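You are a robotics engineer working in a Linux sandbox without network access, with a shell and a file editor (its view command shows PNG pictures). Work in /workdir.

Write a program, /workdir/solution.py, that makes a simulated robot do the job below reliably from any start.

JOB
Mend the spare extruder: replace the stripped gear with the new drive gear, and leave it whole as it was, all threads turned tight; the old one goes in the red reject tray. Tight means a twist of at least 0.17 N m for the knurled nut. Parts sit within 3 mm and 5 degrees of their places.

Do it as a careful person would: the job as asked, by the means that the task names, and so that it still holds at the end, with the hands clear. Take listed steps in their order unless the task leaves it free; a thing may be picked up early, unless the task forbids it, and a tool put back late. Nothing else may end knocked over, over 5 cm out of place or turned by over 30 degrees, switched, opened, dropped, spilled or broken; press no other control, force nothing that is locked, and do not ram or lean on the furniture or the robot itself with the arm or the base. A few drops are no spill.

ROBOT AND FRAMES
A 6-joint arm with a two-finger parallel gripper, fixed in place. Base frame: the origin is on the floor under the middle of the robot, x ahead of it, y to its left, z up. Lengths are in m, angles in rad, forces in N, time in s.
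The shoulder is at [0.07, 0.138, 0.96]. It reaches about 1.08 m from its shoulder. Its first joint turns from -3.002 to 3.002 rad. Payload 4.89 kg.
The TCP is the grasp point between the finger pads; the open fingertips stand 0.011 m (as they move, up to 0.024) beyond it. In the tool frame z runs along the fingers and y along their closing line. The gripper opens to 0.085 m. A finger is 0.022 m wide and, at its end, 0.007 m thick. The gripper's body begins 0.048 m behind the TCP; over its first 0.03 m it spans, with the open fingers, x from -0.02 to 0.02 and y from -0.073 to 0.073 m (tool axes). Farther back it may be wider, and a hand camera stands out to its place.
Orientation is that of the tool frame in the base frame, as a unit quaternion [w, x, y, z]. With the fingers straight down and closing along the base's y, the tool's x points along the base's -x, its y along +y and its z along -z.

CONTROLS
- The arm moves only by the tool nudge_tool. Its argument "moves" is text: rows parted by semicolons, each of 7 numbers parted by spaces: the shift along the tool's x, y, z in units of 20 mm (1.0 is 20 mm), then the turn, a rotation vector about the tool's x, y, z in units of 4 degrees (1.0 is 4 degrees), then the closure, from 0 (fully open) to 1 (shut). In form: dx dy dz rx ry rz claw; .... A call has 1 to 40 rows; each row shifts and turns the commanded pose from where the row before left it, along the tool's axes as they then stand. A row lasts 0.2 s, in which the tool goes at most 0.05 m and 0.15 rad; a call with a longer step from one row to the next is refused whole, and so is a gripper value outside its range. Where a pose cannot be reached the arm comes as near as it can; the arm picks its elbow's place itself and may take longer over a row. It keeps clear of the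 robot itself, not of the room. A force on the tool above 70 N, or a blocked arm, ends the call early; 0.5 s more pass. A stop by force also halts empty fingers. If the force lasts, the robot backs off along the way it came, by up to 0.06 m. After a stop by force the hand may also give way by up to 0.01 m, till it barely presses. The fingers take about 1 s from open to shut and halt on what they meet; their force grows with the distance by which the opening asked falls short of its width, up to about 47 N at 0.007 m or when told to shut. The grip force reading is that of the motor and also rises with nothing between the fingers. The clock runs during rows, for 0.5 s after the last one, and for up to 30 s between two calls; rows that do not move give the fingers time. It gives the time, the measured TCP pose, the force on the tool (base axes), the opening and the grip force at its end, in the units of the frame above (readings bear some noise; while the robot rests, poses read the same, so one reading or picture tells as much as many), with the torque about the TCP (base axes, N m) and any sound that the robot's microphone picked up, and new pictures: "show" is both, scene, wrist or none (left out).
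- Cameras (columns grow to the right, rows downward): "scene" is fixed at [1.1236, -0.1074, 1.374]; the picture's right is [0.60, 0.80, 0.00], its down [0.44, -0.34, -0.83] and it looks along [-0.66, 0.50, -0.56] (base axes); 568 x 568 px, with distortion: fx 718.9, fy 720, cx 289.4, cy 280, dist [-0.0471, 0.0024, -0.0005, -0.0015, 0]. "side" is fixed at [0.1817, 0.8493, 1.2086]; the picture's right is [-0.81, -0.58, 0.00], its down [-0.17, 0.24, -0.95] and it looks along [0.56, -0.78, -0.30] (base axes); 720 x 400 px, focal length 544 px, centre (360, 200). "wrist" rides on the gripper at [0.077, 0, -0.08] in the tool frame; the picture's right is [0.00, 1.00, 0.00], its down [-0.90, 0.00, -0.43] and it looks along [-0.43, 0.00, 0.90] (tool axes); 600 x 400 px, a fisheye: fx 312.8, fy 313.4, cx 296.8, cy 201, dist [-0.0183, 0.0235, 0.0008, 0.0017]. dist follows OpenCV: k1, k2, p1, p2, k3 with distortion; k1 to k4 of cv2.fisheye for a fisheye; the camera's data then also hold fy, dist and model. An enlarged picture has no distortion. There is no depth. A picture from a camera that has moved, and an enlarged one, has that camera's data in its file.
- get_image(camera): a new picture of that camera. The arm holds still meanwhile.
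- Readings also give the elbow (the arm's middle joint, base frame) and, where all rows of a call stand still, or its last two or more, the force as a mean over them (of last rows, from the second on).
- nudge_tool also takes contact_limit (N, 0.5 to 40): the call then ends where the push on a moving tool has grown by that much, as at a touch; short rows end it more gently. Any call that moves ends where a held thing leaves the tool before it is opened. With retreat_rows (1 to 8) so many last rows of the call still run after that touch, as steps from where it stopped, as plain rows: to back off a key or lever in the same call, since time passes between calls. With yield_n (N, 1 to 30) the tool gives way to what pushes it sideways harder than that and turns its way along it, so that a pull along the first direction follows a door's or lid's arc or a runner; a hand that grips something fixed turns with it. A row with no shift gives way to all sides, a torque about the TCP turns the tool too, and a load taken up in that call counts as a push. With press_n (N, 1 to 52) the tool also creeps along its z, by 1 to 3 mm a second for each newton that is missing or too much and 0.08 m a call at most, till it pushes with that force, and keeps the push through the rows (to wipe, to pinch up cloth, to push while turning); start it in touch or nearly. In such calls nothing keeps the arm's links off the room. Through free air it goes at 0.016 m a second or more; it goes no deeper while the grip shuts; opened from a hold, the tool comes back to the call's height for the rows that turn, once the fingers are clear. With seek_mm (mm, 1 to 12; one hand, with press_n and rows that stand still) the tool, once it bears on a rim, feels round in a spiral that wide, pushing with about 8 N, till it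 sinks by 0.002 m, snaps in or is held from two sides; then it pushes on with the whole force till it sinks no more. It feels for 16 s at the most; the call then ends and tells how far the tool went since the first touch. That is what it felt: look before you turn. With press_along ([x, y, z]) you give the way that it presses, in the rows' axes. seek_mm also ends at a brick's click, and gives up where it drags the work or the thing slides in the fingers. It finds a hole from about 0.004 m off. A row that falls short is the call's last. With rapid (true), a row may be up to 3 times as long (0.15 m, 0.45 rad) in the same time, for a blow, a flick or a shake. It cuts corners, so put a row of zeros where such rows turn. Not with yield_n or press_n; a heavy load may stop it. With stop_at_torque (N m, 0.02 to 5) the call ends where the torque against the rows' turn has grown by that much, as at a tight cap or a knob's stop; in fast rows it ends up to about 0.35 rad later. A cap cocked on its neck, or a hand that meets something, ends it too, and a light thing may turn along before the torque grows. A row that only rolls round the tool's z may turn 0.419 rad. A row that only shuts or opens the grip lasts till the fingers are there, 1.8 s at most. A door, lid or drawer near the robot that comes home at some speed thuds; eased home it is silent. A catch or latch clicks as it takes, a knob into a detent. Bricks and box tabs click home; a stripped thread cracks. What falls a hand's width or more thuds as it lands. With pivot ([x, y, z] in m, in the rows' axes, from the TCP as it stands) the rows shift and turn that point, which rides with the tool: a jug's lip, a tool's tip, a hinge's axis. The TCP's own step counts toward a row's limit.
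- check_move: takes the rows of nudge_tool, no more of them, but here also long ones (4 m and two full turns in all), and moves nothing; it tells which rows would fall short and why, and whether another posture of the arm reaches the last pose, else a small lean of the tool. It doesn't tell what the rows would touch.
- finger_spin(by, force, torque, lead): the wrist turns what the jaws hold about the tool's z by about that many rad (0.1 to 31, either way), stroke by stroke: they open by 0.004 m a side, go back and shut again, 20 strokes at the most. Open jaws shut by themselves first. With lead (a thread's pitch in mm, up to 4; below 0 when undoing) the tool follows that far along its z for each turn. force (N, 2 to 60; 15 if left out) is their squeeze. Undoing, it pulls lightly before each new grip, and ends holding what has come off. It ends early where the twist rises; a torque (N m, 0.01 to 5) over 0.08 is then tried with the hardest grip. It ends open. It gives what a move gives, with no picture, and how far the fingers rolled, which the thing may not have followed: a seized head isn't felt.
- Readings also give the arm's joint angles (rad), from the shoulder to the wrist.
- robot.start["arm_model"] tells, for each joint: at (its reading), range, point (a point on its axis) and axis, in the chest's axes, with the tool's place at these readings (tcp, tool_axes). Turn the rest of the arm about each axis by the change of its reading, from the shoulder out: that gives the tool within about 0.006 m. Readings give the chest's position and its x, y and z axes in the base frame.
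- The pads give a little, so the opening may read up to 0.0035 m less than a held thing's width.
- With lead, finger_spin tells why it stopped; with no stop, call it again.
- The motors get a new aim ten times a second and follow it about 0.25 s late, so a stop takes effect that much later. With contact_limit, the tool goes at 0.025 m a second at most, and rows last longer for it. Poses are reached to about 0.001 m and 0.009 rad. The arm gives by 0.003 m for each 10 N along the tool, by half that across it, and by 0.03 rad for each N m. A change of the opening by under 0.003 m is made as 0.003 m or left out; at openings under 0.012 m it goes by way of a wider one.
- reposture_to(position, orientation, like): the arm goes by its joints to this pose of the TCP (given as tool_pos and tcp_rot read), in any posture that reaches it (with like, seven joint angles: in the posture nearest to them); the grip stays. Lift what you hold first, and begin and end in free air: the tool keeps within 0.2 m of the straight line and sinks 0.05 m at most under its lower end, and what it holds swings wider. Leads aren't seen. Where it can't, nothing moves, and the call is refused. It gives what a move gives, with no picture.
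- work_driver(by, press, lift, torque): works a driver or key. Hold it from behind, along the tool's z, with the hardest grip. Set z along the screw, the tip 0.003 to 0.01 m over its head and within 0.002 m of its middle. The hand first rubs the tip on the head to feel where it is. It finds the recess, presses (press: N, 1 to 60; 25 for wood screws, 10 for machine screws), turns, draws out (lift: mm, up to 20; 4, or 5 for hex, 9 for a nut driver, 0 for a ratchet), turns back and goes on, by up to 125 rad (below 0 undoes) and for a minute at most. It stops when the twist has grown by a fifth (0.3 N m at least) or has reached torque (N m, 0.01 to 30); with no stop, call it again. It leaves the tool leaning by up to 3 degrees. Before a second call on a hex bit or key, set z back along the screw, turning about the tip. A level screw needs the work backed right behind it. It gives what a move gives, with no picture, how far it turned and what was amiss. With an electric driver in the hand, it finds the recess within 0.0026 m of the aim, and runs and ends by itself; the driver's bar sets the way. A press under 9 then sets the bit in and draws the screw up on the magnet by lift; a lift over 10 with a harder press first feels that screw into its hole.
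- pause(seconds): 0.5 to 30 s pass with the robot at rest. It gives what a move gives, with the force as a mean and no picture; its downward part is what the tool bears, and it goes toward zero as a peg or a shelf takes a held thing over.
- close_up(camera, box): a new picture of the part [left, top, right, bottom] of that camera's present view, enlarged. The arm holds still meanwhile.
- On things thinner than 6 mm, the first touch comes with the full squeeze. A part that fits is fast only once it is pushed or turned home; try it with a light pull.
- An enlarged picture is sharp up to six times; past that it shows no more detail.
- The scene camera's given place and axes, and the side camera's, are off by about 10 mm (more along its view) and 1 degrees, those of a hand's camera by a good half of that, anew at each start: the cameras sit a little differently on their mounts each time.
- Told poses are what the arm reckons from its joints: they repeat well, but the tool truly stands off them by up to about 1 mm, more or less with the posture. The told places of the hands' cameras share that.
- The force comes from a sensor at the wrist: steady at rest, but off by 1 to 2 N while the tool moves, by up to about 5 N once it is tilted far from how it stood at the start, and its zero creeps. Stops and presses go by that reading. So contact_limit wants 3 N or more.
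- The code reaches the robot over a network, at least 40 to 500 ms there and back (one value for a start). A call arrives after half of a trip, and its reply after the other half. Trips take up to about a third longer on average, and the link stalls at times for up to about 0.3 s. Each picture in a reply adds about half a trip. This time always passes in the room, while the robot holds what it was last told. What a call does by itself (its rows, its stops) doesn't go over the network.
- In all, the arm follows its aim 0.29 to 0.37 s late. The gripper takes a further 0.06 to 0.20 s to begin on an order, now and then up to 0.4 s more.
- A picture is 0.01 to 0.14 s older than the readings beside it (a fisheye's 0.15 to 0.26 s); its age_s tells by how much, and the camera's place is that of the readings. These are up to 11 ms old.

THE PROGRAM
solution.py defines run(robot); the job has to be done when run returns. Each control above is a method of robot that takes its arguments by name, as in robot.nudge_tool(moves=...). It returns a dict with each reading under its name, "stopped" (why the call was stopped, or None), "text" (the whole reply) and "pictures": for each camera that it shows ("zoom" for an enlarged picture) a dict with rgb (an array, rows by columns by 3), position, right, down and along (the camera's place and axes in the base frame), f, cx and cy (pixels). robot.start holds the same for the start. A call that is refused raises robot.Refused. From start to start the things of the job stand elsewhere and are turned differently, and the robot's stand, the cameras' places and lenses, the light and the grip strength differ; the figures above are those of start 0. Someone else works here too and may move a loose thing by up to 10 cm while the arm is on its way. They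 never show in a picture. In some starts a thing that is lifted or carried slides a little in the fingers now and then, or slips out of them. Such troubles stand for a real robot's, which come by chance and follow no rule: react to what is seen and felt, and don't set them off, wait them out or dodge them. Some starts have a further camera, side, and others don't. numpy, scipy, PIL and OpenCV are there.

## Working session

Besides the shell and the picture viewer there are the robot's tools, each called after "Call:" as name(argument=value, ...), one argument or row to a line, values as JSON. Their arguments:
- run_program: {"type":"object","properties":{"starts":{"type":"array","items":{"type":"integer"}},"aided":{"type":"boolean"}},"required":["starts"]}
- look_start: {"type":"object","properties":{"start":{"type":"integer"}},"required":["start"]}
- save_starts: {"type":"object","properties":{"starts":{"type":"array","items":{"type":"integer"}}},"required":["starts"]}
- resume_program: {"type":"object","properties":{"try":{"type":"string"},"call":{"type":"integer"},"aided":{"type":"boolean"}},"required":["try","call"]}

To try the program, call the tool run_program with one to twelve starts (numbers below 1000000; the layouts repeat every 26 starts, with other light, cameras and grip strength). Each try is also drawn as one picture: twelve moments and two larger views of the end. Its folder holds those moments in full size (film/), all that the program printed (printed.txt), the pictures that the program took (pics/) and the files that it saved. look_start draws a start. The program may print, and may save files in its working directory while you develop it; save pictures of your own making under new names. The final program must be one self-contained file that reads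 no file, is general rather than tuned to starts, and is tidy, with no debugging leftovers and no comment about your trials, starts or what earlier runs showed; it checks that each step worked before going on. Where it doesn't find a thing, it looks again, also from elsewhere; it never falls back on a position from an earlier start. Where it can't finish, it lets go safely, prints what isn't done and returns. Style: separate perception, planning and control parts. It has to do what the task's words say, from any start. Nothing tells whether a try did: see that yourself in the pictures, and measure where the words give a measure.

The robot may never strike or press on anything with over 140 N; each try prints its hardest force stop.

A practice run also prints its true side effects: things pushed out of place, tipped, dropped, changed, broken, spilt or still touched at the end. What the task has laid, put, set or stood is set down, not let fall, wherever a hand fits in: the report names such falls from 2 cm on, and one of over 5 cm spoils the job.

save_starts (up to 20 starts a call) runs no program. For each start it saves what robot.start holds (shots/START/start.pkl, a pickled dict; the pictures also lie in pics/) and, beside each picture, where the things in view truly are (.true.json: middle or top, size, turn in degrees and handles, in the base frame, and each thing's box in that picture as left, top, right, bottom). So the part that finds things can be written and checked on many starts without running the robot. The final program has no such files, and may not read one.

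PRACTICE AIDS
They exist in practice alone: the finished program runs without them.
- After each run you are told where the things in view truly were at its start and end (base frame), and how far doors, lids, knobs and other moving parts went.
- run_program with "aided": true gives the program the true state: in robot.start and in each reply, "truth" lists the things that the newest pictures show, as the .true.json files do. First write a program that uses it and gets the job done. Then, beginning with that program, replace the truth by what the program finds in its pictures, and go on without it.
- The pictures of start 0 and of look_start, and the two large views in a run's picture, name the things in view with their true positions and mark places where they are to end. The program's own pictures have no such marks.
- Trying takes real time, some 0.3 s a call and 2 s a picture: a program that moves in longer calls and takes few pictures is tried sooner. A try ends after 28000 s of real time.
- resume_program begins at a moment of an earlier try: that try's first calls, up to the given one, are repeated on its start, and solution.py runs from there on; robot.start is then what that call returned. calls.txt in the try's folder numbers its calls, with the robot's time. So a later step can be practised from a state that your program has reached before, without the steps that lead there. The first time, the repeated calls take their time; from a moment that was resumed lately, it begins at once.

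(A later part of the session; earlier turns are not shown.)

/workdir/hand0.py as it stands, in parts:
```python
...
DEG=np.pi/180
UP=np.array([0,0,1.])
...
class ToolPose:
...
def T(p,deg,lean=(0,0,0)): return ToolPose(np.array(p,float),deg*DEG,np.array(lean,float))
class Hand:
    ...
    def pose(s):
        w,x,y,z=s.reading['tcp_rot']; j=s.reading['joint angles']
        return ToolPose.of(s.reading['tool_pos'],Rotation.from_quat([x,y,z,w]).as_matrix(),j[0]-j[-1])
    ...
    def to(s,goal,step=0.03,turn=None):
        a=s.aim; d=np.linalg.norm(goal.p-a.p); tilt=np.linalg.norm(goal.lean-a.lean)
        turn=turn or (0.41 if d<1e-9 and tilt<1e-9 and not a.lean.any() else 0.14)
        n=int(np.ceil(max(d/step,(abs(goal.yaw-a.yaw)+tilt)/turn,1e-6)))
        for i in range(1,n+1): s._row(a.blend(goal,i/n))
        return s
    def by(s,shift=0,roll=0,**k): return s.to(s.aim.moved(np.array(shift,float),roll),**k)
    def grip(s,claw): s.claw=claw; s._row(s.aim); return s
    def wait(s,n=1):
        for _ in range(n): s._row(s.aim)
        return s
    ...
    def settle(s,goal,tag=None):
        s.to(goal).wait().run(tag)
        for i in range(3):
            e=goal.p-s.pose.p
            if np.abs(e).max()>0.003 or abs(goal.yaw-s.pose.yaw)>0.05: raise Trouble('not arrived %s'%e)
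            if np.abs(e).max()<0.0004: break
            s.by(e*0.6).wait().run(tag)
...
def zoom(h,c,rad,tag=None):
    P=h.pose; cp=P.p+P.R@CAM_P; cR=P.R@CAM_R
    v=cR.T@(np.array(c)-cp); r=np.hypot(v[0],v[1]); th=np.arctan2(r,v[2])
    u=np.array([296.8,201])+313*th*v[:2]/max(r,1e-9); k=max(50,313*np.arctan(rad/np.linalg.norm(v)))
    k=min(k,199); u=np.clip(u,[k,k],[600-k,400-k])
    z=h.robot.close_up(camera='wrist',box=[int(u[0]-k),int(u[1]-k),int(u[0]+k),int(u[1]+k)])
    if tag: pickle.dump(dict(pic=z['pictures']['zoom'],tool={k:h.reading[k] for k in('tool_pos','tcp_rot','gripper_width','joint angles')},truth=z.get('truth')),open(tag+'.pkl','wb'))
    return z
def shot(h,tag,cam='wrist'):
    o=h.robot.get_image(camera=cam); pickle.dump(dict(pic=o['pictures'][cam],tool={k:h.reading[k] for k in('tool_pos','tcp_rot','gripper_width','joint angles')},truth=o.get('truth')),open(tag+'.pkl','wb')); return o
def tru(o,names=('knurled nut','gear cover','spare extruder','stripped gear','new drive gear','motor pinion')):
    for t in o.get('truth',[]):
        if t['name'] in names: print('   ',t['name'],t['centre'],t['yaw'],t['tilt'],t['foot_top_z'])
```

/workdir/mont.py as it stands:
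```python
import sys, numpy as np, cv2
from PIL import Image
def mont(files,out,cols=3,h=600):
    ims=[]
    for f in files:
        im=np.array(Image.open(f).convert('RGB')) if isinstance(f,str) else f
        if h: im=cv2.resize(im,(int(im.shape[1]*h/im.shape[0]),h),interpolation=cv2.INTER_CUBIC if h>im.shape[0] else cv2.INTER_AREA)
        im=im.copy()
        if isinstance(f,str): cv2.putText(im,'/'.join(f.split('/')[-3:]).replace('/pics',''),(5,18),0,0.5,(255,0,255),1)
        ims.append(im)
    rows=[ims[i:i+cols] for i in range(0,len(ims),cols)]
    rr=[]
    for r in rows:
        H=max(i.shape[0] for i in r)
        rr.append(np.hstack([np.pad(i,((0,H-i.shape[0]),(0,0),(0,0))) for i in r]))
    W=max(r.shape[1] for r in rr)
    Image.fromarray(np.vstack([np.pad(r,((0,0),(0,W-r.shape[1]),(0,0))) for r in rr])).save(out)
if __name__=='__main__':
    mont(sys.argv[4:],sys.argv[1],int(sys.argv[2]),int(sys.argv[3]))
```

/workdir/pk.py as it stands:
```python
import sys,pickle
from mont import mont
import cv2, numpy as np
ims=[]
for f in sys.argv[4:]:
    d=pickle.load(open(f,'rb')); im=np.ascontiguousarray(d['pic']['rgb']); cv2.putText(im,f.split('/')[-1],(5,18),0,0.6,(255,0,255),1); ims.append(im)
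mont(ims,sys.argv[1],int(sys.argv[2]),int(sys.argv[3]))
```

View /workdir/v/a.png

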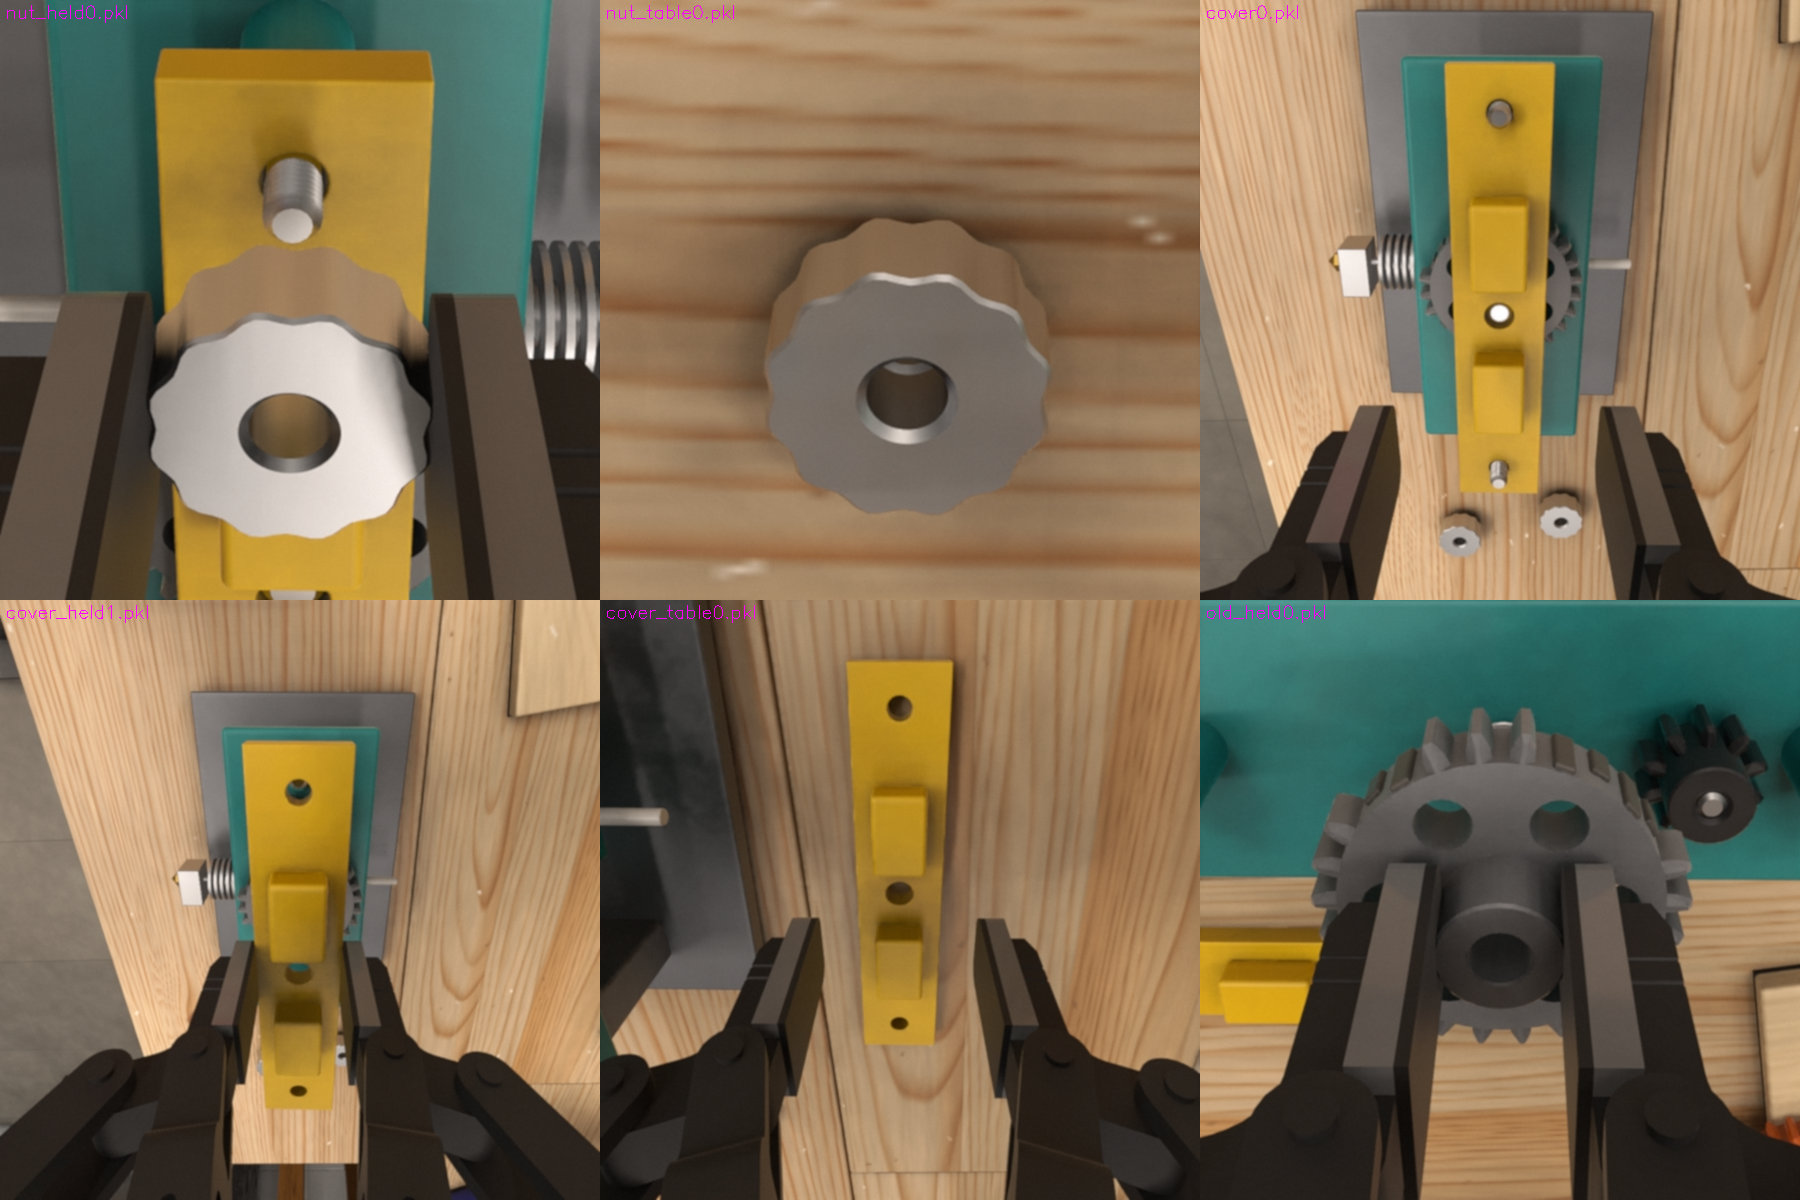

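View /workdir/v/b.png

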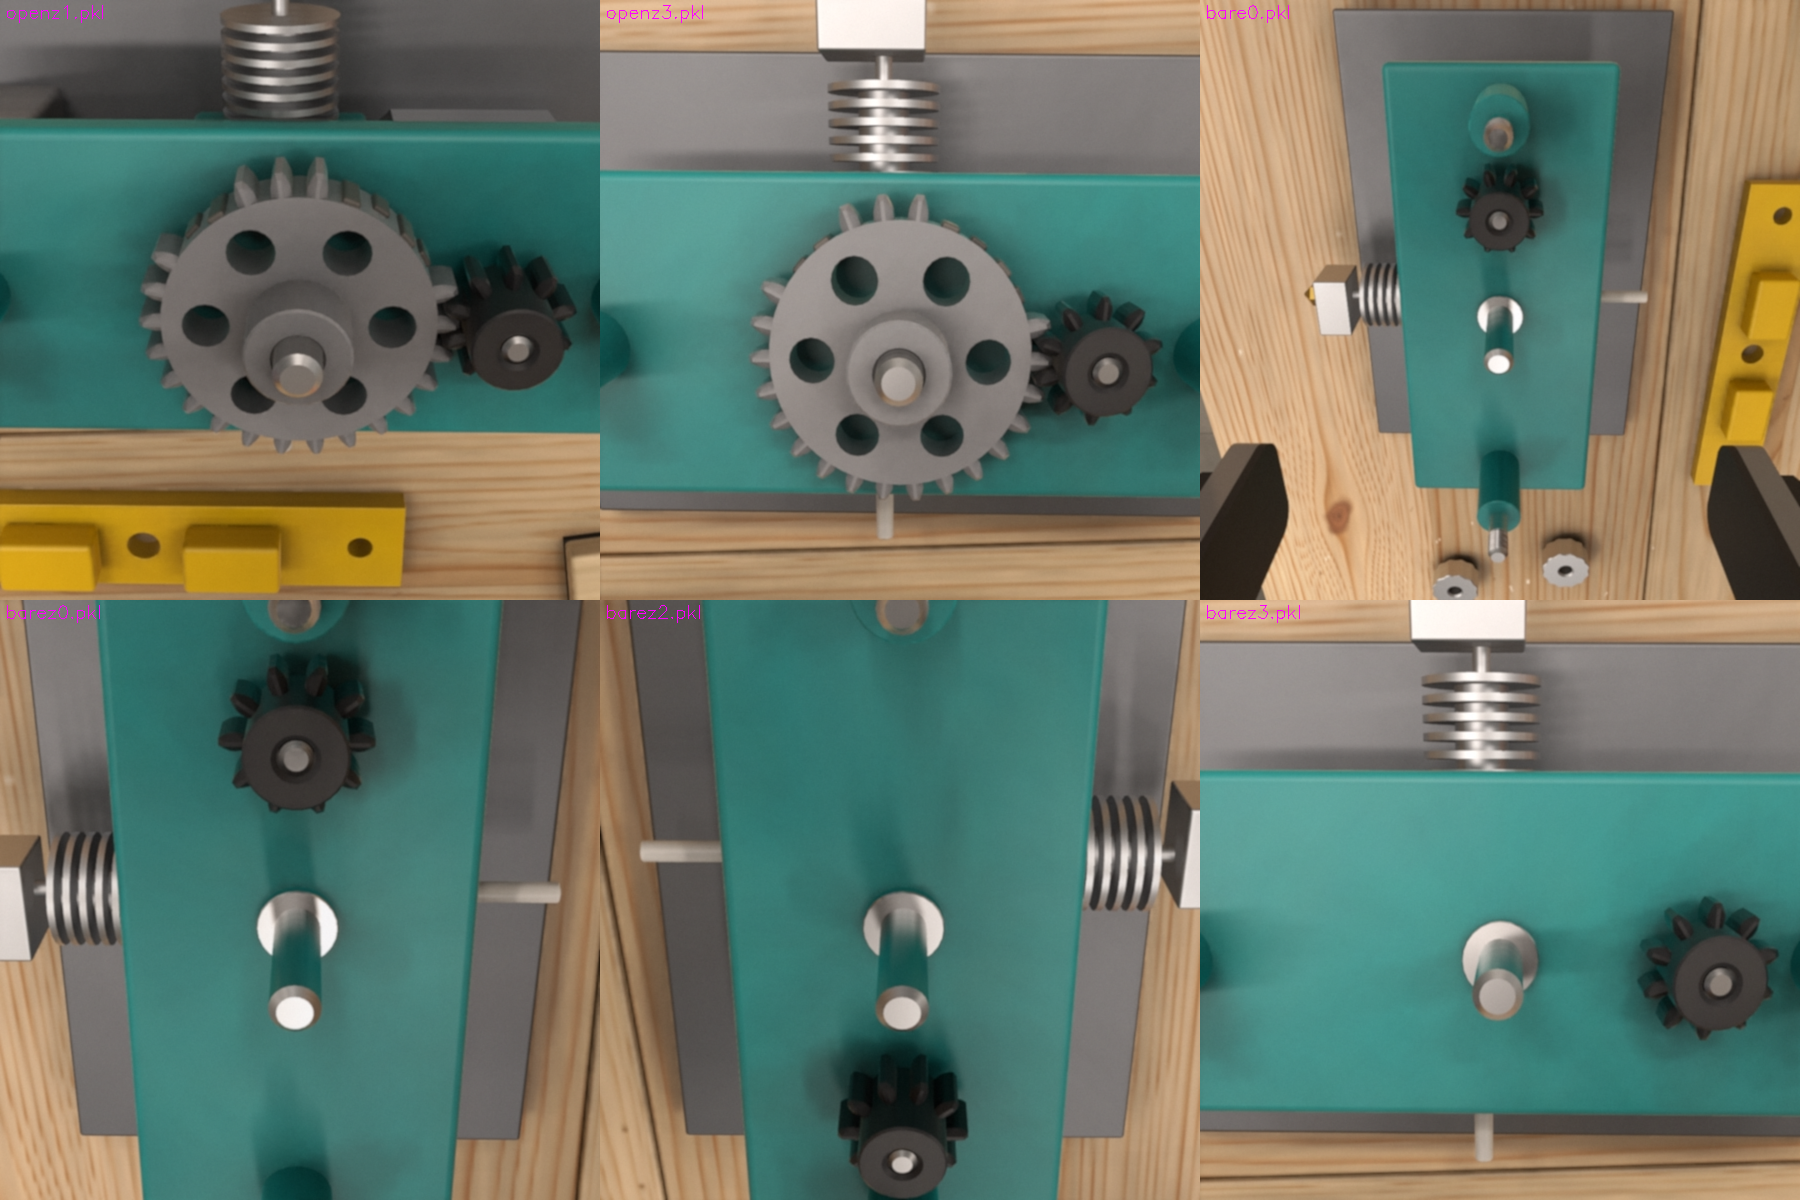

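View /workdir/v/c.png

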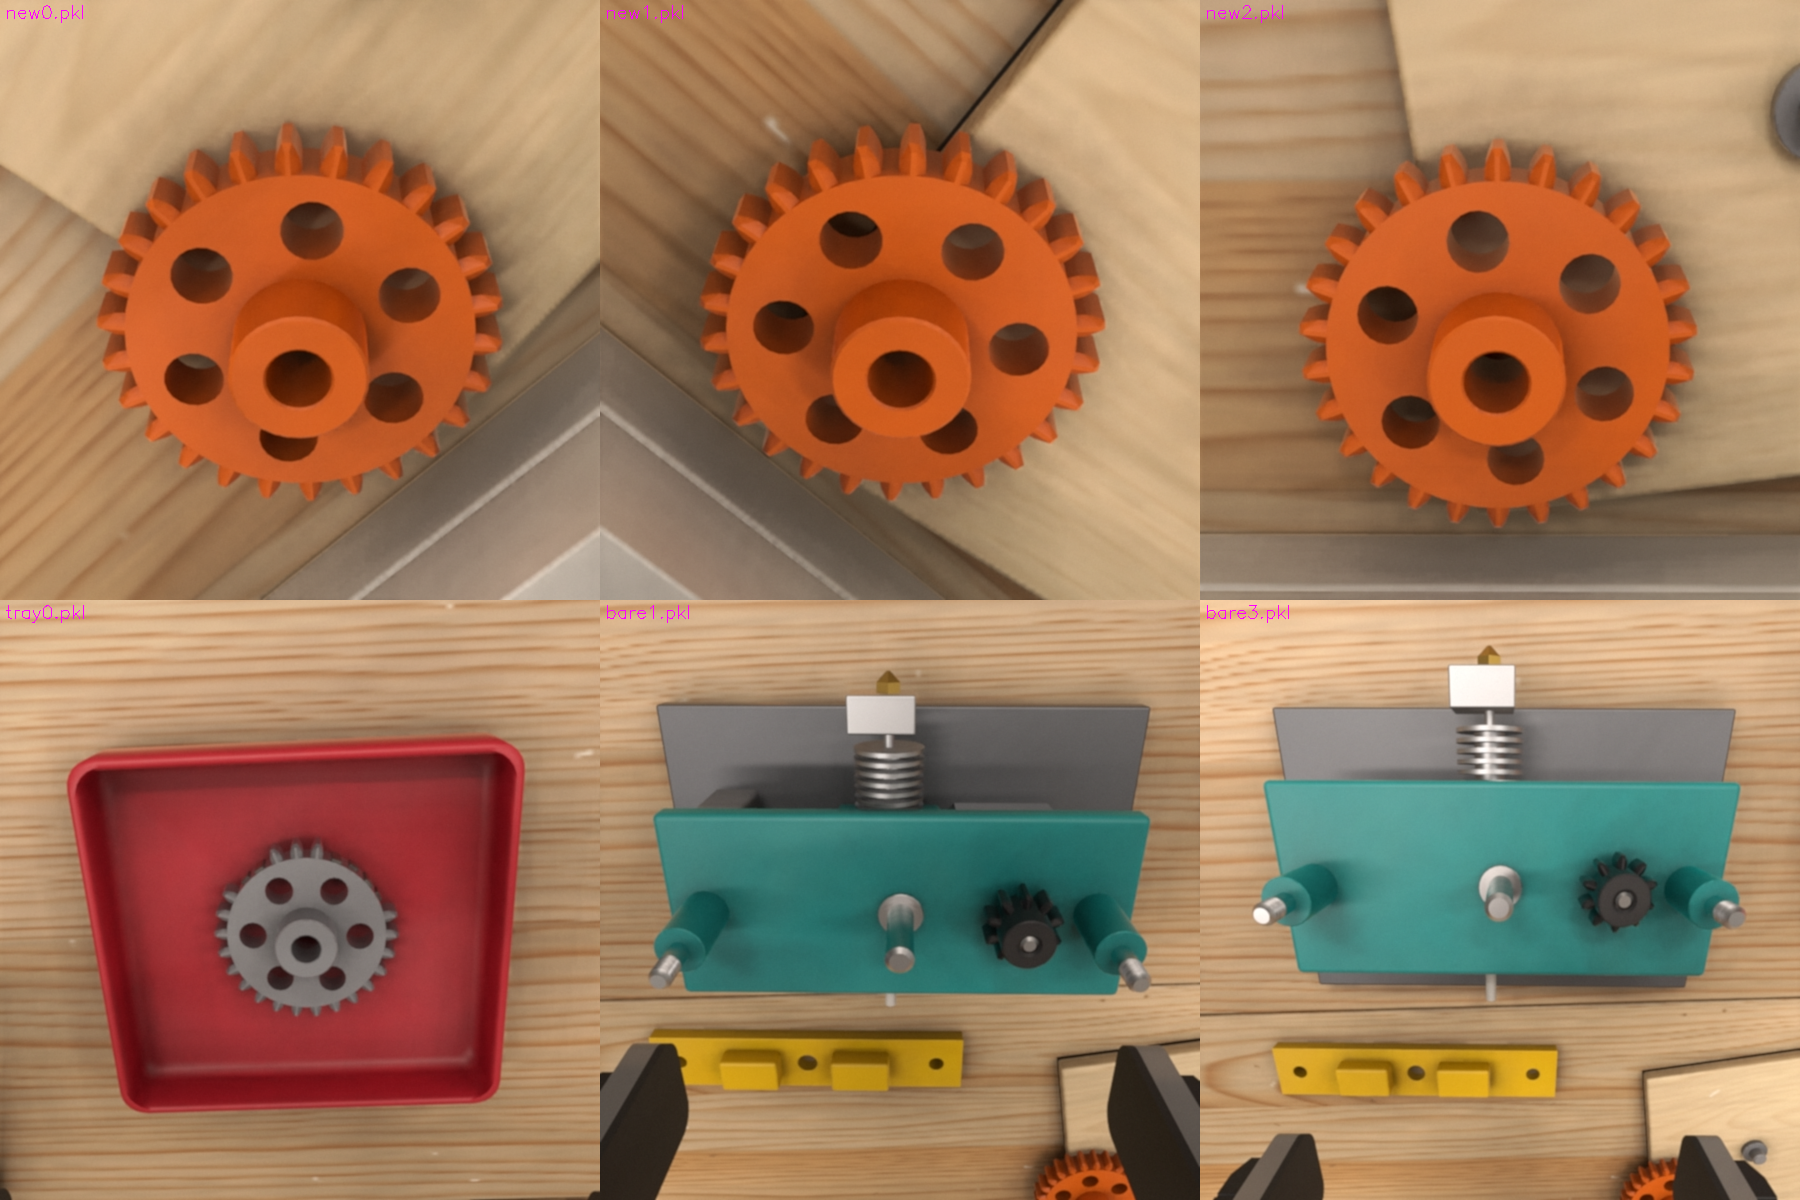

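```bash
cd /workdir && tail -3 runs/014_start9/calls.txt | cut -c1-200; cat > asm.py <<'E'
import sys; sys.path.insert(0,'/workdir')
from hand0 import *
Y=-47
def up(h): h.to(ToolPose(np.array([*h.aim.p[:2],0.975]),h.aim.yaw))
def run(robot):
    h=Hand(robot)
    n=[np.array([0.7027,0.2553,0]),np.array([0.7839,0.1669,0])]; c=(n[0]+n[1])/2
    g=np.array([0.813,0.406,0.829])
    h.grip(0.6).run()
    h.settle(T(g+UP*(0.0105+0.0246),45),'at'); h.grip(1).wait().run('grip')
    h.by(UP*0.03).wait().run('lift'); zoom(h,h.aim.p-UP*0.025,0.04,'new_held0')
    up(h); h.to(T(c+UP*0.975,45)).run(); h.settle(T(c+UP*(0.910+0.0351)+[0.001,0,0],45),'over')
    zoom(h,h.aim.p-UP*0.025,0.04,'new_held1')
    h.to(T([*h.aim.p[:2],0.877+0.0351],45),step=0.002).run('down',contact_limit=6)
    tru(shot(h,'new_in'))
    h.grip(0.6).by(UP*0.06).wait(2).run('up'); tru(zoom(h,c+UP*0.889,0.05,'new_seated'))
    h.claw=0.5; up(h); h.to(T([0.85,0.25,0.975],Y)).run(); h.settle(T([0.85,0.2502,0.8451],Y),'at'); h.grip(1).wait().run('grip')
    up(h); h.to(T(c+UP*0.975,Y)).run(); h.settle(T(c+UP*0.945+[0.001,0,0],Y),'over'); zoom(h,c+UP*0.925,0.085,'cover_held2')
    h.to(T([*h.aim.p[:2],0.923],Y),step=0.002).run('down',contact_limit=6)
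    h.grip(0.5).by(UP*0.06).wait(2).run('up'); tru(zoom(h,c+UP*0.909,0.085,'cover_seated'))
    h.to(T([0.8494,0.061,0.975],45)).run(); h.settle(T([0.8494,0.061,0.8508],45),'at'); h.grip(0.8).run('grip')
    up(h); h.to(T(n[1]+UP*0.975,Y+180)).run(); h.settle(T(n[1]+UP*0.951,Y+180),'over'); zoom(h,h.aim.p-UP*0.027,0.025,'nut_held2')
    h.by(-UP*0.008,step=0.001).run('down',contact_limit=4)
    h.by(-UP*0.001)
    for k in range(20):
        stop=h.by(-UP*0.0005).by(0,-np.pi,turn=0.3).wait(2).run('turn%d'%k,stop_at_torque=0.08)
        if stop: break
        z=h.pose.p[2]
        h.grip(0.62).to(T([*h.aim.p[:2],z+0.005],Y)).by(0,np.pi).by(-UP*0.005).grip(0.8).run('grip')
    tru(zoom(h,h.aim.p-UP*0.027,0.025,'nut_tight'))
    h.wait(3).run('rest')
E
cp asm.py solution.py
```

```text
131 314.2 s nudge_tool
132 314.3 s close_up
133 315.6 s nudge_tool
```

Call:
resume_program(
  try="runs/014_start9",
  call=133,
  aided=true,
)

```text
start 9: the program ran to its end; ended at 425 s after 52 calls; force stops 0; side effects: ex cover is still touched; ex nut1 is still touched; picture: runs/015_start9/film.png
truly, at the start (base frame, m): spare extruder middle [0.741, 0.209, 0.868], turned -47.0 degrees; motor pinion middle [0.719, 0.238, 0.889], turned -29.0 degrees; new drive gear middle [0.813, 0.406, 0.839], turned 114.0 degrees; gear cover middle [0.743, 0.211, 0.91], turned -47.0 degrees; knurled nut middle [0.703, 0.256, 0.916], turned -47.0 degrees; knurled nut middle [0.784, 0.167, 0.916], turned -47.0 degrees; stripped gear middle [0.743, 0.211, 0.89], turned -47.0 degrees; red reject tray top [0.569, 0.322, 0.824], turned -45.0 degrees; spray bottle trigger middle [0.667, 0.596, 1.0], turned to -0.0 degrees (shut 0.0, open 20.0); red reject tray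 middle [0.569, 0.322, 0.832], turned -45.0 degrees; alcohol spray bottle middle [0.693, 0.58, 0.932], turned -31.0 degrees; sanding block middle [0.506, 0.711, 0.835], turned 67.0 degrees; sponge middle [0.601, 0.651, 0.836]
truly, at the end (base frame, m): spare extruder middle [0.74, 0.209, 0.868], turned -48.0 degrees; motor pinion middle [0.719, 0.238, 0.889], turned -30.0 degrees; new drive gear middle [0.743, 0.211, 0.899], turned 112.0 degrees; gear cover middle [0.743, 0.21, 0.918], turned -47.0 degrees; knurled nut middle [0.88, 0.111, 0.827], turned -135.0 degrees; knurled nut middle [0.784, 0.167, 0.919], turned -114.0 degrees; stripped gear middle [0.568, 0.322, 0.834], turned -48.0 degrees; red reject tray top [0.569, 0.322, 0.824], turned -45.0 degrees; parts board middle [0.76, 0.415, 0.829], turned -37.0 degrees; red reject tray middle [0.569, 0.322, 0.832], turned -45.0 degrees; lamp plug middle [1.013, 0.342, 0.867], turned -45.0 degrees; printer plug middle [0.932, 0.423, 0.867], turned -45.0 degrees; lamp head middle [1.099, 0.095, 0.977], turned to -0.0 degrees (shut 0.0, open 60.0); dryer plug middle [0.851, 0.504, 0.867], turned -45.0 degrees; alcohol spray bottle middle [0.693, 0.58, 0.932], turned -31.0 degrees; lamp switch middle [1.181, 0.052, 0.857], turned to -12.0 degrees (shut -12.0, open 12.0)
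truly, parts that move: spray bottle trigger turns from 0 (shut) to 20 (open) degrees: -0 at the start, -0 to -0 on the way, -0 at the end; lamp head turns from 0 (shut) to 60 (open) degrees: -0 at the start, -0 to -0 on the way, -0 at the end; lamp switch turns from -12 (shut) to 12 (open) degrees: -12 at the start, -12 to -12 on the way, -12 at the end
as much as was asked; the commanded pose now lies on the row's line, as far along as the tool got 
turn0 t 379.8 p [0.7838, 0.1664, 0.9455] e [-0.4 -0.4  1. ] yaw -47.3 eyaw -0.3 lean [-0.002  0.001] F [-0.04 -0.22  4.17] T [0.05, -0.07, 0.04] w 0.024 32.5  
grip t 384.7 p [0.7837, 0.1665, 0.946] e [-0.5 -0.3  0.5] yaw 133.2 eyaw 0.2 lean [0.001 0.002] F [-0.3 -0.7  1.1] T [0.13, -0.06, 0.01] w 0.024 32.5  
turn1 t 388.7 p [0.7837, 0.1663, 0.9455] e [-0.5 -0.5  0.5] yaw -47.0 eyaw -0.0 lean [-0.001 -0.002] F [-0.58 -0.42  0.98] T [0.06, -0.03, 0.01] w 0.024 32.8  
grip t 393.6 p [0.7837, 0.1664, 0.9455] e [-0.5 -0.4  0. ] yaw 133.2 eyaw 0.2 lean [0.003 0.003] F [-0.7 -0.4  0.8] T [0.04, -0.06, 0.01] w 0.024 32.4  
turn2 t 398.0 p [0.7837, 0.1664, 0.9449] e [-0.5 -0.4 -0.1] yaw -46.9 eyaw 0.1 lean [-0.003 -0.003] F [-0.7   0.03  1.06] T [0.04, -0.06, 0.02] w 0.024 32.8  
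grip t 403.1 p [0.7838, 0.1663, 0.9452] e [-0.4 -0.5  0.3] yaw 133.0 eyaw -0.0 lean [0.003 0.001] F [-0.7 -0.4  1. ] T [0.02, -0.06, 0.02] w 0.024 33.4  
turn3 t 407.1 p [0.7836, 0.1665, 0.9447] e [-0.6 -0.3  0.3] yaw -46.7 eyaw 0.3 lean [-0.004 -0.   ] F [-0.18 -0.21  0.98] T [0.06, -0.03, 0.02] w 0.024 32.9  
grip t 412.2 p [0.7839, 0.1661, 0.9452] e [-0.3 -0.7  0.5] yaw 133.1 eyaw 0.1 lean [ 0.002 -0.001] F [-0.4 -0.3  1.1] T [0.01, -0.03, 0.02] w 0.024 32.7  
turn4 t 416.2 p [0.7835, 0.1667, 0.9447] e [-0.7 -0.1  0.5] yaw -46.8 eyaw 0.2 lean [-0.001  0.003] F [-3.2   0.09  1.77] T [0.1, -0.04, 0.02] w 0.024 33.1  
grip t 421.1 p [0.7837, 0.1664, 0.9451] e [-0.5 -0.4  0.4] yaw 133.2 eyaw 0.2 lean [-0.003 -0.001] F [-0.7  0.   0.9] T [0.0, -0.07, 0.02] w 0.024 33.5  
turn5 t 423.1 p [0.7837, 0.1661, 0.9453] e [-0.5 -0.7  1.1] yaw 63.3 eyaw 110.3 lean [0.004 0.005] F [0.7 0.2 1.3] T [-0.15, -0.15, 0.03] w 0.024 33.0 stopped in row 7: the torque grew by the amount asked; the commanded pose is now the measured one 
    spare extruder [0.74, 0.209, 0.868] -48.0 0 [0.82, 0.917]
    motor pinion [0.719, 0.238, 0.889] -30.0 3 [0.879, 0.899]
    new drive gear [0.743, 0.211, 0.899] 112.0 4 [0.886, 0.912]
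    gear cover [0.743, 0.21, 0.919] -47.0 7 [0.901, 0.936]
    knurled nut [0.88, 0.111, 0.827] -135.0 0 [0.82, 0.834]
    knurled nut [0.784, 0.167, 0.919] -116.0 0 [0.912, 0.926]
    stripped gear [0.568, 0.322, 0.834] -48.0 0 [0.824, 0.845]
rest t 424.6 p [0.7837, 0.166, 0.9453] e [ 0.  -0.1  0. ] yaw 68.2 eyaw 4.9 lean [0.007 0.004] F [ 0.13 -0.68  1.3 ] T [0.04, -0.06, -0.03] w 0.024 33.1
```

```bash
cd /workdir && R=runs/015_start9; cut -c1-190 $R/printed.txt | head -50; python3 pk.py v/a.png 3 600 $R/{new_held0,new_held1,new_seated,cover_held2,cover_seated,nut_held2}.pkl
```

```text
at t 318.8 p [0.813, 0.4065, 0.8635] e [ 0.   0.5 -0.6] yaw 45.0 eyaw 0.0 lean [-0.003  0.003] F [-0.5 -0.2  1. ] T [0.03, -0.06, 0.0] w 0.0348 0.1  
at t 320.0 p [0.8129, 0.4065, 0.8636] e [-0.1  0.8 -0.9] yaw 45.0 eyaw 0.0 lean [-0.003  0.003] F [-0.3  0.   1.1] T [0.02, -0.04, 0.02] w 0.0348 0.0  
at t 321.1 p [0.8127, 0.4062, 0.8647] e [-0.4  0.8 -0.1] yaw 45.0 eyaw 0.0 lean [-0.003  0.003] F [-0.5  0.1  0.8] T [-0.02, -0.05, 0.0] w 0.0348 0.2  
at t 322.3 p [0.8134, 0.4056, 0.8643] e [ 0.2  0.3 -0.1] yaw 45.0 eyaw 0.0 lean [-0.003  0.003] F [-0.4 -0.1  0.9] T [0.02, -0.06, 0.0] w 0.0348 0.1  
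grip t 324.1 p [0.8134, 0.4056, 0.8643] e [ 0.2  0.3 -0.1] yaw 45.0 eyaw 0.0 lean [-0.003  0.003] F [-0.5   0.12  0.98] T [-0.03, -0.08, 0.01] w 0.018 33.9  
lift t 325.5 p [0.8133, 0.4056, 0.8938] e [ 0.1  0.3 -0.6] yaw 45.0 eyaw 0.0 lean [-0.003  0.003] F [-0.8 -0.1  0. ] T [0.01, -0.1, 0.01] w 0.018 34.0  
over t 329.7 p [0.7445, 0.2112, 0.945] e [ 0.2  0.1 -0.1] yaw 45.0 eyaw 0.0 lean [0.002 0.001] F [-0.3  0.   0.7] T [0.01, -0.03, -0.01] w 0.018 33.7  
down t 331.6 p [0.7435, 0.2111, 0.9401] e [-0.8  0.  28. ] yaw 45.0 eyaw 0.0 lean [0.002 0.001] F [-1.2 -0.2  0.9] T [0.02, -0.01, 0.0] w 0.018 34.1 stopped in row 6: the force on the tool c
    spare extruder [0.741, 0.209, 0.868] -47.0 0 [0.82, 0.917]
    motor pinion [0.719, 0.238, 0.889] -29.0 0 [0.88, 0.898]
    new drive gear [0.744, 0.211, 0.916] 114.0 0 [0.905, 0.926]
    gear cover [0.85, 0.25, 0.828] -47.0 0 [0.82, 0.837]
    knurled nut [0.88, 0.111, 0.827] -135.0 0 [0.82, 0.834]
    knurled nut [0.849, 0.061, 0.827] 43.0 0 [0.82, 0.834]
    stripped gear [0.568, 0.322, 0.834] -48.0 0 [0.824, 0.845]
up t 333.9 p [0.7439, 0.2111, 1.0001] e [-0.4  0.   0. ] yaw 45.0 eyaw 0.0 lean [0.002 0.001] F [-0.91 -0.35  0.69] T [0.05, -0.07, -0.01] w 0.0336 0.0  
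    spare extruder [0.741, 0.209, 0.868] -47.0 0 [0.82, 0.917]
    motor pinion [0.719, 0.238, 0.889] -30.0 3 [0.879, 0.899]
    new drive gear [0.743, 0.211, 0.9] 112.0 3 [0.887, 0.912]
    gear cover [0.85, 0.25, 0.828] -47.0 0 [0.82, 0.837]
    knurled nut [0.88, 0.111, 0.827] -135.0 0 [0.82, 0.834]
    knurled nut [0.849, 0.061, 0.827] 43.0 0 [0.82, 0.834]
    stripped gear [0.568, 0.322, 0.834] -48.0 0 [0.824, 0.845]
at t 339.5 p [0.8501, 0.2502, 0.845] e [ 0.1  0.  -0.1] yaw -47.1 eyaw -0.1 lean [ 0.002 -0.001] F [-0.4  0.   0.9] T [0.02, -0.04, 0.02] w 0.0428 0.1  
grip t 341.1 p [0.8501, 0.2502, 0.8452] e [0.1 0.  0.1] yaw -47.1 eyaw -0.1 lean [ 0.002 -0.001] F [-0.41 -0.13  1.34] T [0.04, -0.01, 0.02] w 0.028 33.4  
over t 345.0 p [0.7443, 0.2105, 0.9453] e [-0.  -0.6  0.3] yaw -47.1 eyaw -0.1 lean [ 0.002 -0.001] F [-0.5 -0.5  1.1] T [0.06, -0.06, 0.01] w 0.028 33.9  
over t 346.2 p [0.7443, 0.2105, 0.9452] e [-0.  -1.   0.4] yaw -47.1 eyaw -0.1 lean [ 0.002 -0.001] F [-0.6 -0.3  1. ] T [0.06, -0.08, 0.02] w 0.028 33.7  
over t 347.4 p [0.7441, 0.2116, 0.9453] e [-0.2 -0.2  0.6] yaw -47.1 eyaw -0.1 lean [ 0.002 -0.001] F [-0.6 -0.3  1. ] T [0.04, -0.07, 0.02] w 0.028 34.4  
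over t 348.6 p [0.7442, 0.2117, 0.944] e [-0.2  0.2 -0.5] yaw -47.1 eyaw -0.1 lean [ 0.002 -0.001] F [-0.6 -0.4  1.1] T [0.06, -0.08, 0.02] w 0.028 34.2  
down t 351.0 p [0.744, 0.2111, 0.9355] e [-0.4 -0.4 12.5] yaw -47.2 eyaw -0.2 lean [0.003 0.001] F [-0.5 -0.6  2.5] T [0.05, -0.04, -0.02] w 0.028 33.6 stopped in row 8: the force on the too
up t 353.4 p [0.7441, 0.2111, 0.9957] e [-0.3 -0.4  0.2] yaw -47.0 eyaw -0.0 lean [0.004 0.   ] F [-0.42 -0.39  0.37] T [0.04, -0.07, 0.0] w 0.0424 0.1  
    spare extruder [0.741, 0.209, 0.868] -47.0 0 [0.82, 0.917]
    motor pinion [0.719, 0.238, 0.889] -29.0 3 [0.879, 0.899]
    new drive gear [0.743, 0.211, 0.899] 112.0 4 [0.887, 0.912]
    gear cover [0.744, 0.211, 0.918] -47.0 4 [0.905, 0.931]
    knurled nut [0.88, 0.111, 0.827] -135.0 0 [0.82, 0.834]
    knurled nut [0.849, 0.061, 0.827] 43.0 0 [0.82, 0.834]
    stripped gear [0.568, 0.322, 0.834] -48.0 0 [0.824, 0.845]
at t 358.7 p [0.8488, 0.0604, 0.8508] e [-0.6 -0.6  0. ] yaw 44.9 eyaw -0.1 lean [0.004 0.002] F [ 0.  -0.1  1.3] T [0.03, 0.03, 0.02] w 0.0424 0.0  
at t 359.9 p [0.8488, 0.0604, 0.851] e [-1.  -1.   0.2] yaw 45.0 eyaw 0.0 lean [0.004 0.002] F [-0.1  0.   1.1] T [-0.01, 0.0, 0.02] w 0.0424 0.1  
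at t 361.1 p [0.85, 0.0616, 0.851] e [-0.1 -0.1  0.3] yaw 45.0 eyaw 0.0 lean [0.004 0.002] F [-0.6 -0.6  1.1] T [0.09, -0.06, 0.02] w 0.0424 0.1  
at t 362.3 p [0.85, 0.0615, 0.8511] e [0.2 0.1 0.5] yaw 45.0 eyaw 0.0 lean [0.004 0.002] F [-0.7 -0.5  0.8] T [0.06, -0.09, 0.01] w 0.0424 0.1  
grip t 364.6 p [0.849, 0.0615, 0.8511] e [-0.8  0.1  0.5] yaw 45.0 eyaw 0.0 lean [ 0.003 -0.001] F [-0.03 -0.3   1.1 ] T [0.04, 0.0, 0.01] w 0.024 32.5  
over t 369.8 p [0.7836, 0.167, 0.9515] e [-0.3  0.1  0.5] yaw 132.8 eyaw -0.2 lean [ 0.002 -0.001] F [-0.2 -0.3  1. ] T [0.05, -0.02, 0.0] w 0.024 32.6  
over t 371.0 p [0.7837, 0.167, 0.9515] e [-0.4  0.2  0.8] yaw 132.8 eyaw -0.2 lean [ 0.002 -0.001] F [-0.4 -0.2  0.8] T [0.03, -0.06, 0.0] w 0.024 32.6  
over t 372.2 p [0.7836, 0.1665, 0.9508] e [-0.6 -0.3  0.4] yaw 132.8 eyaw -0.2 lean [ 0.002 -0.001] F [-0.4  0.2  0.9] T [-0.02, -0.05, 0.02] w 0.024 32.4  
down t 374.4 p [0.7836, 0.1665, 0.946] e [-0.6 -0.3  3.6] yaw 132.8 eyaw -0.2 lean [ 0.002 -0.001] F [-0.3 -0.5  1.4] T [0.06, -0.02, 0.0] w 0.024 32.7 stopped in row 7: the force on the too
turn0 t 379.8 p [0.7838, 0.1664, 0.9455] e [-0.4 -0.4  1. ] yaw -47.3 eyaw -0.3 lean [-0.002  0.001] F [-0.04 -0.22  4.17] T [0.05, -0.07, 0.04] w 0.024 32.5  
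grip t 384.7 p [0.7837, 0.1665, 0.946] e [-0.5 -0.3  0.5] yaw 133.2 eyaw 0.2 lean [0.001 0.002] F [-0.3 -0.7  1.1] T [0.13, -0.06, 0.01] w 0.024 32.5  
turn1 t 388.7 p [0.7837, 0.1663, 0.9455] e [-0.5 -0.5  0.5] yaw -47.0 eyaw -0.0 lean [-0.001 -0.002] F [-0.58 -0.42  0.98] T [0.06, -0.03, 0.01] w 0.024 32.8  
```

View /workdir/v/a.png

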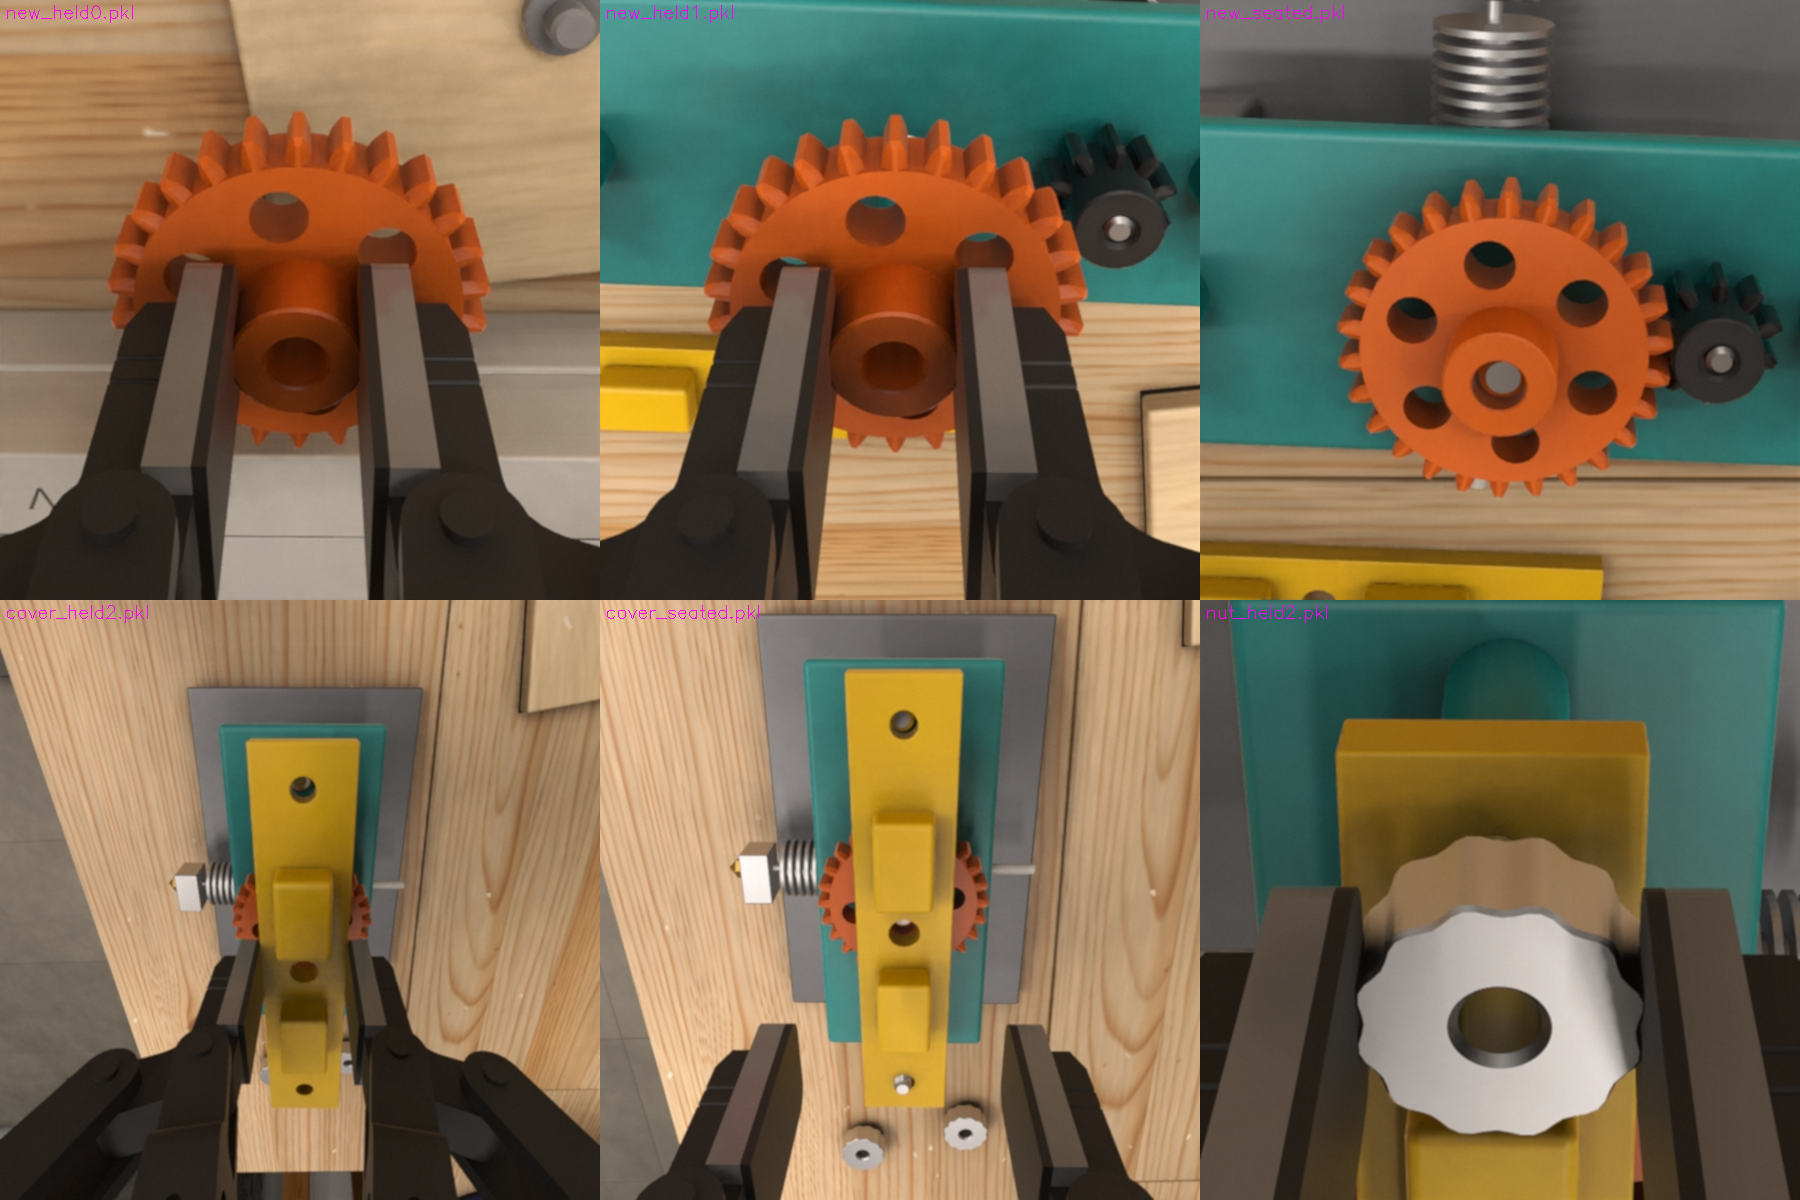

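```bash
cd /workdir && sed -n 133,150p runs/015_start9/calls.txt; cat > solution.py <<'E'
import sys; sys.path.insert(0,'/workdir')
from hand0 import *
Y=-47
def run(robot):
    h=Hand(robot); h.claw=1
    n=[np.array([0.7027,0.2553,0]),np.array([0.7839,0.1669,0])]; c=(n[0]+n[1])/2
    z0=0.880+0.0351
    h.settle(T(c+UP*(z0+0.03),45),'over')
    h.to(T([*h.aim.p[:2],z0+0.012],45),step=0.002).run('down',contact_limit=12)
    for d in [-2,0,1.5,3,4.5,6,7.5,9,10.5,12]:
        h.to(T([*h.aim.p[:2],z0+0.012],h.aim.yaw/DEG)).to(T([*h.aim.p[:2],z0+0.012],45+d)).wait().run()
        h.to(T([*h.aim.p[:2],z0-0.003],45+d),step=0.002).run('down %.1f'%d,contact_limit=10)
        print('   height',h.pose.p[2]-z0)
        tru(robot.get_image(camera='wrist'),('motor pinion','new drive gear'))
E
```

```text
133 315.6 s nudge_tool
134 317.4 s nudge_tool
135 318.8 s nudge_tool
136 320.0 s nudge_tool
137 321.1 s nudge_tool
138 322.3 s nudge_tool
139 324.1 s nudge_tool
140 325.5 s nudge_tool
141 325.6 s close_up
142 328.5 s nudge_tool
143 329.7 s nudge_tool
144 329.8 s close_up
145 331.6 s nudge_tool
146 331.7 s get_image
147 333.9 s nudge_tool
148 334.0 s close_up
149 337.5 s nudge_tool
150 339.5 s nudge_tool
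```

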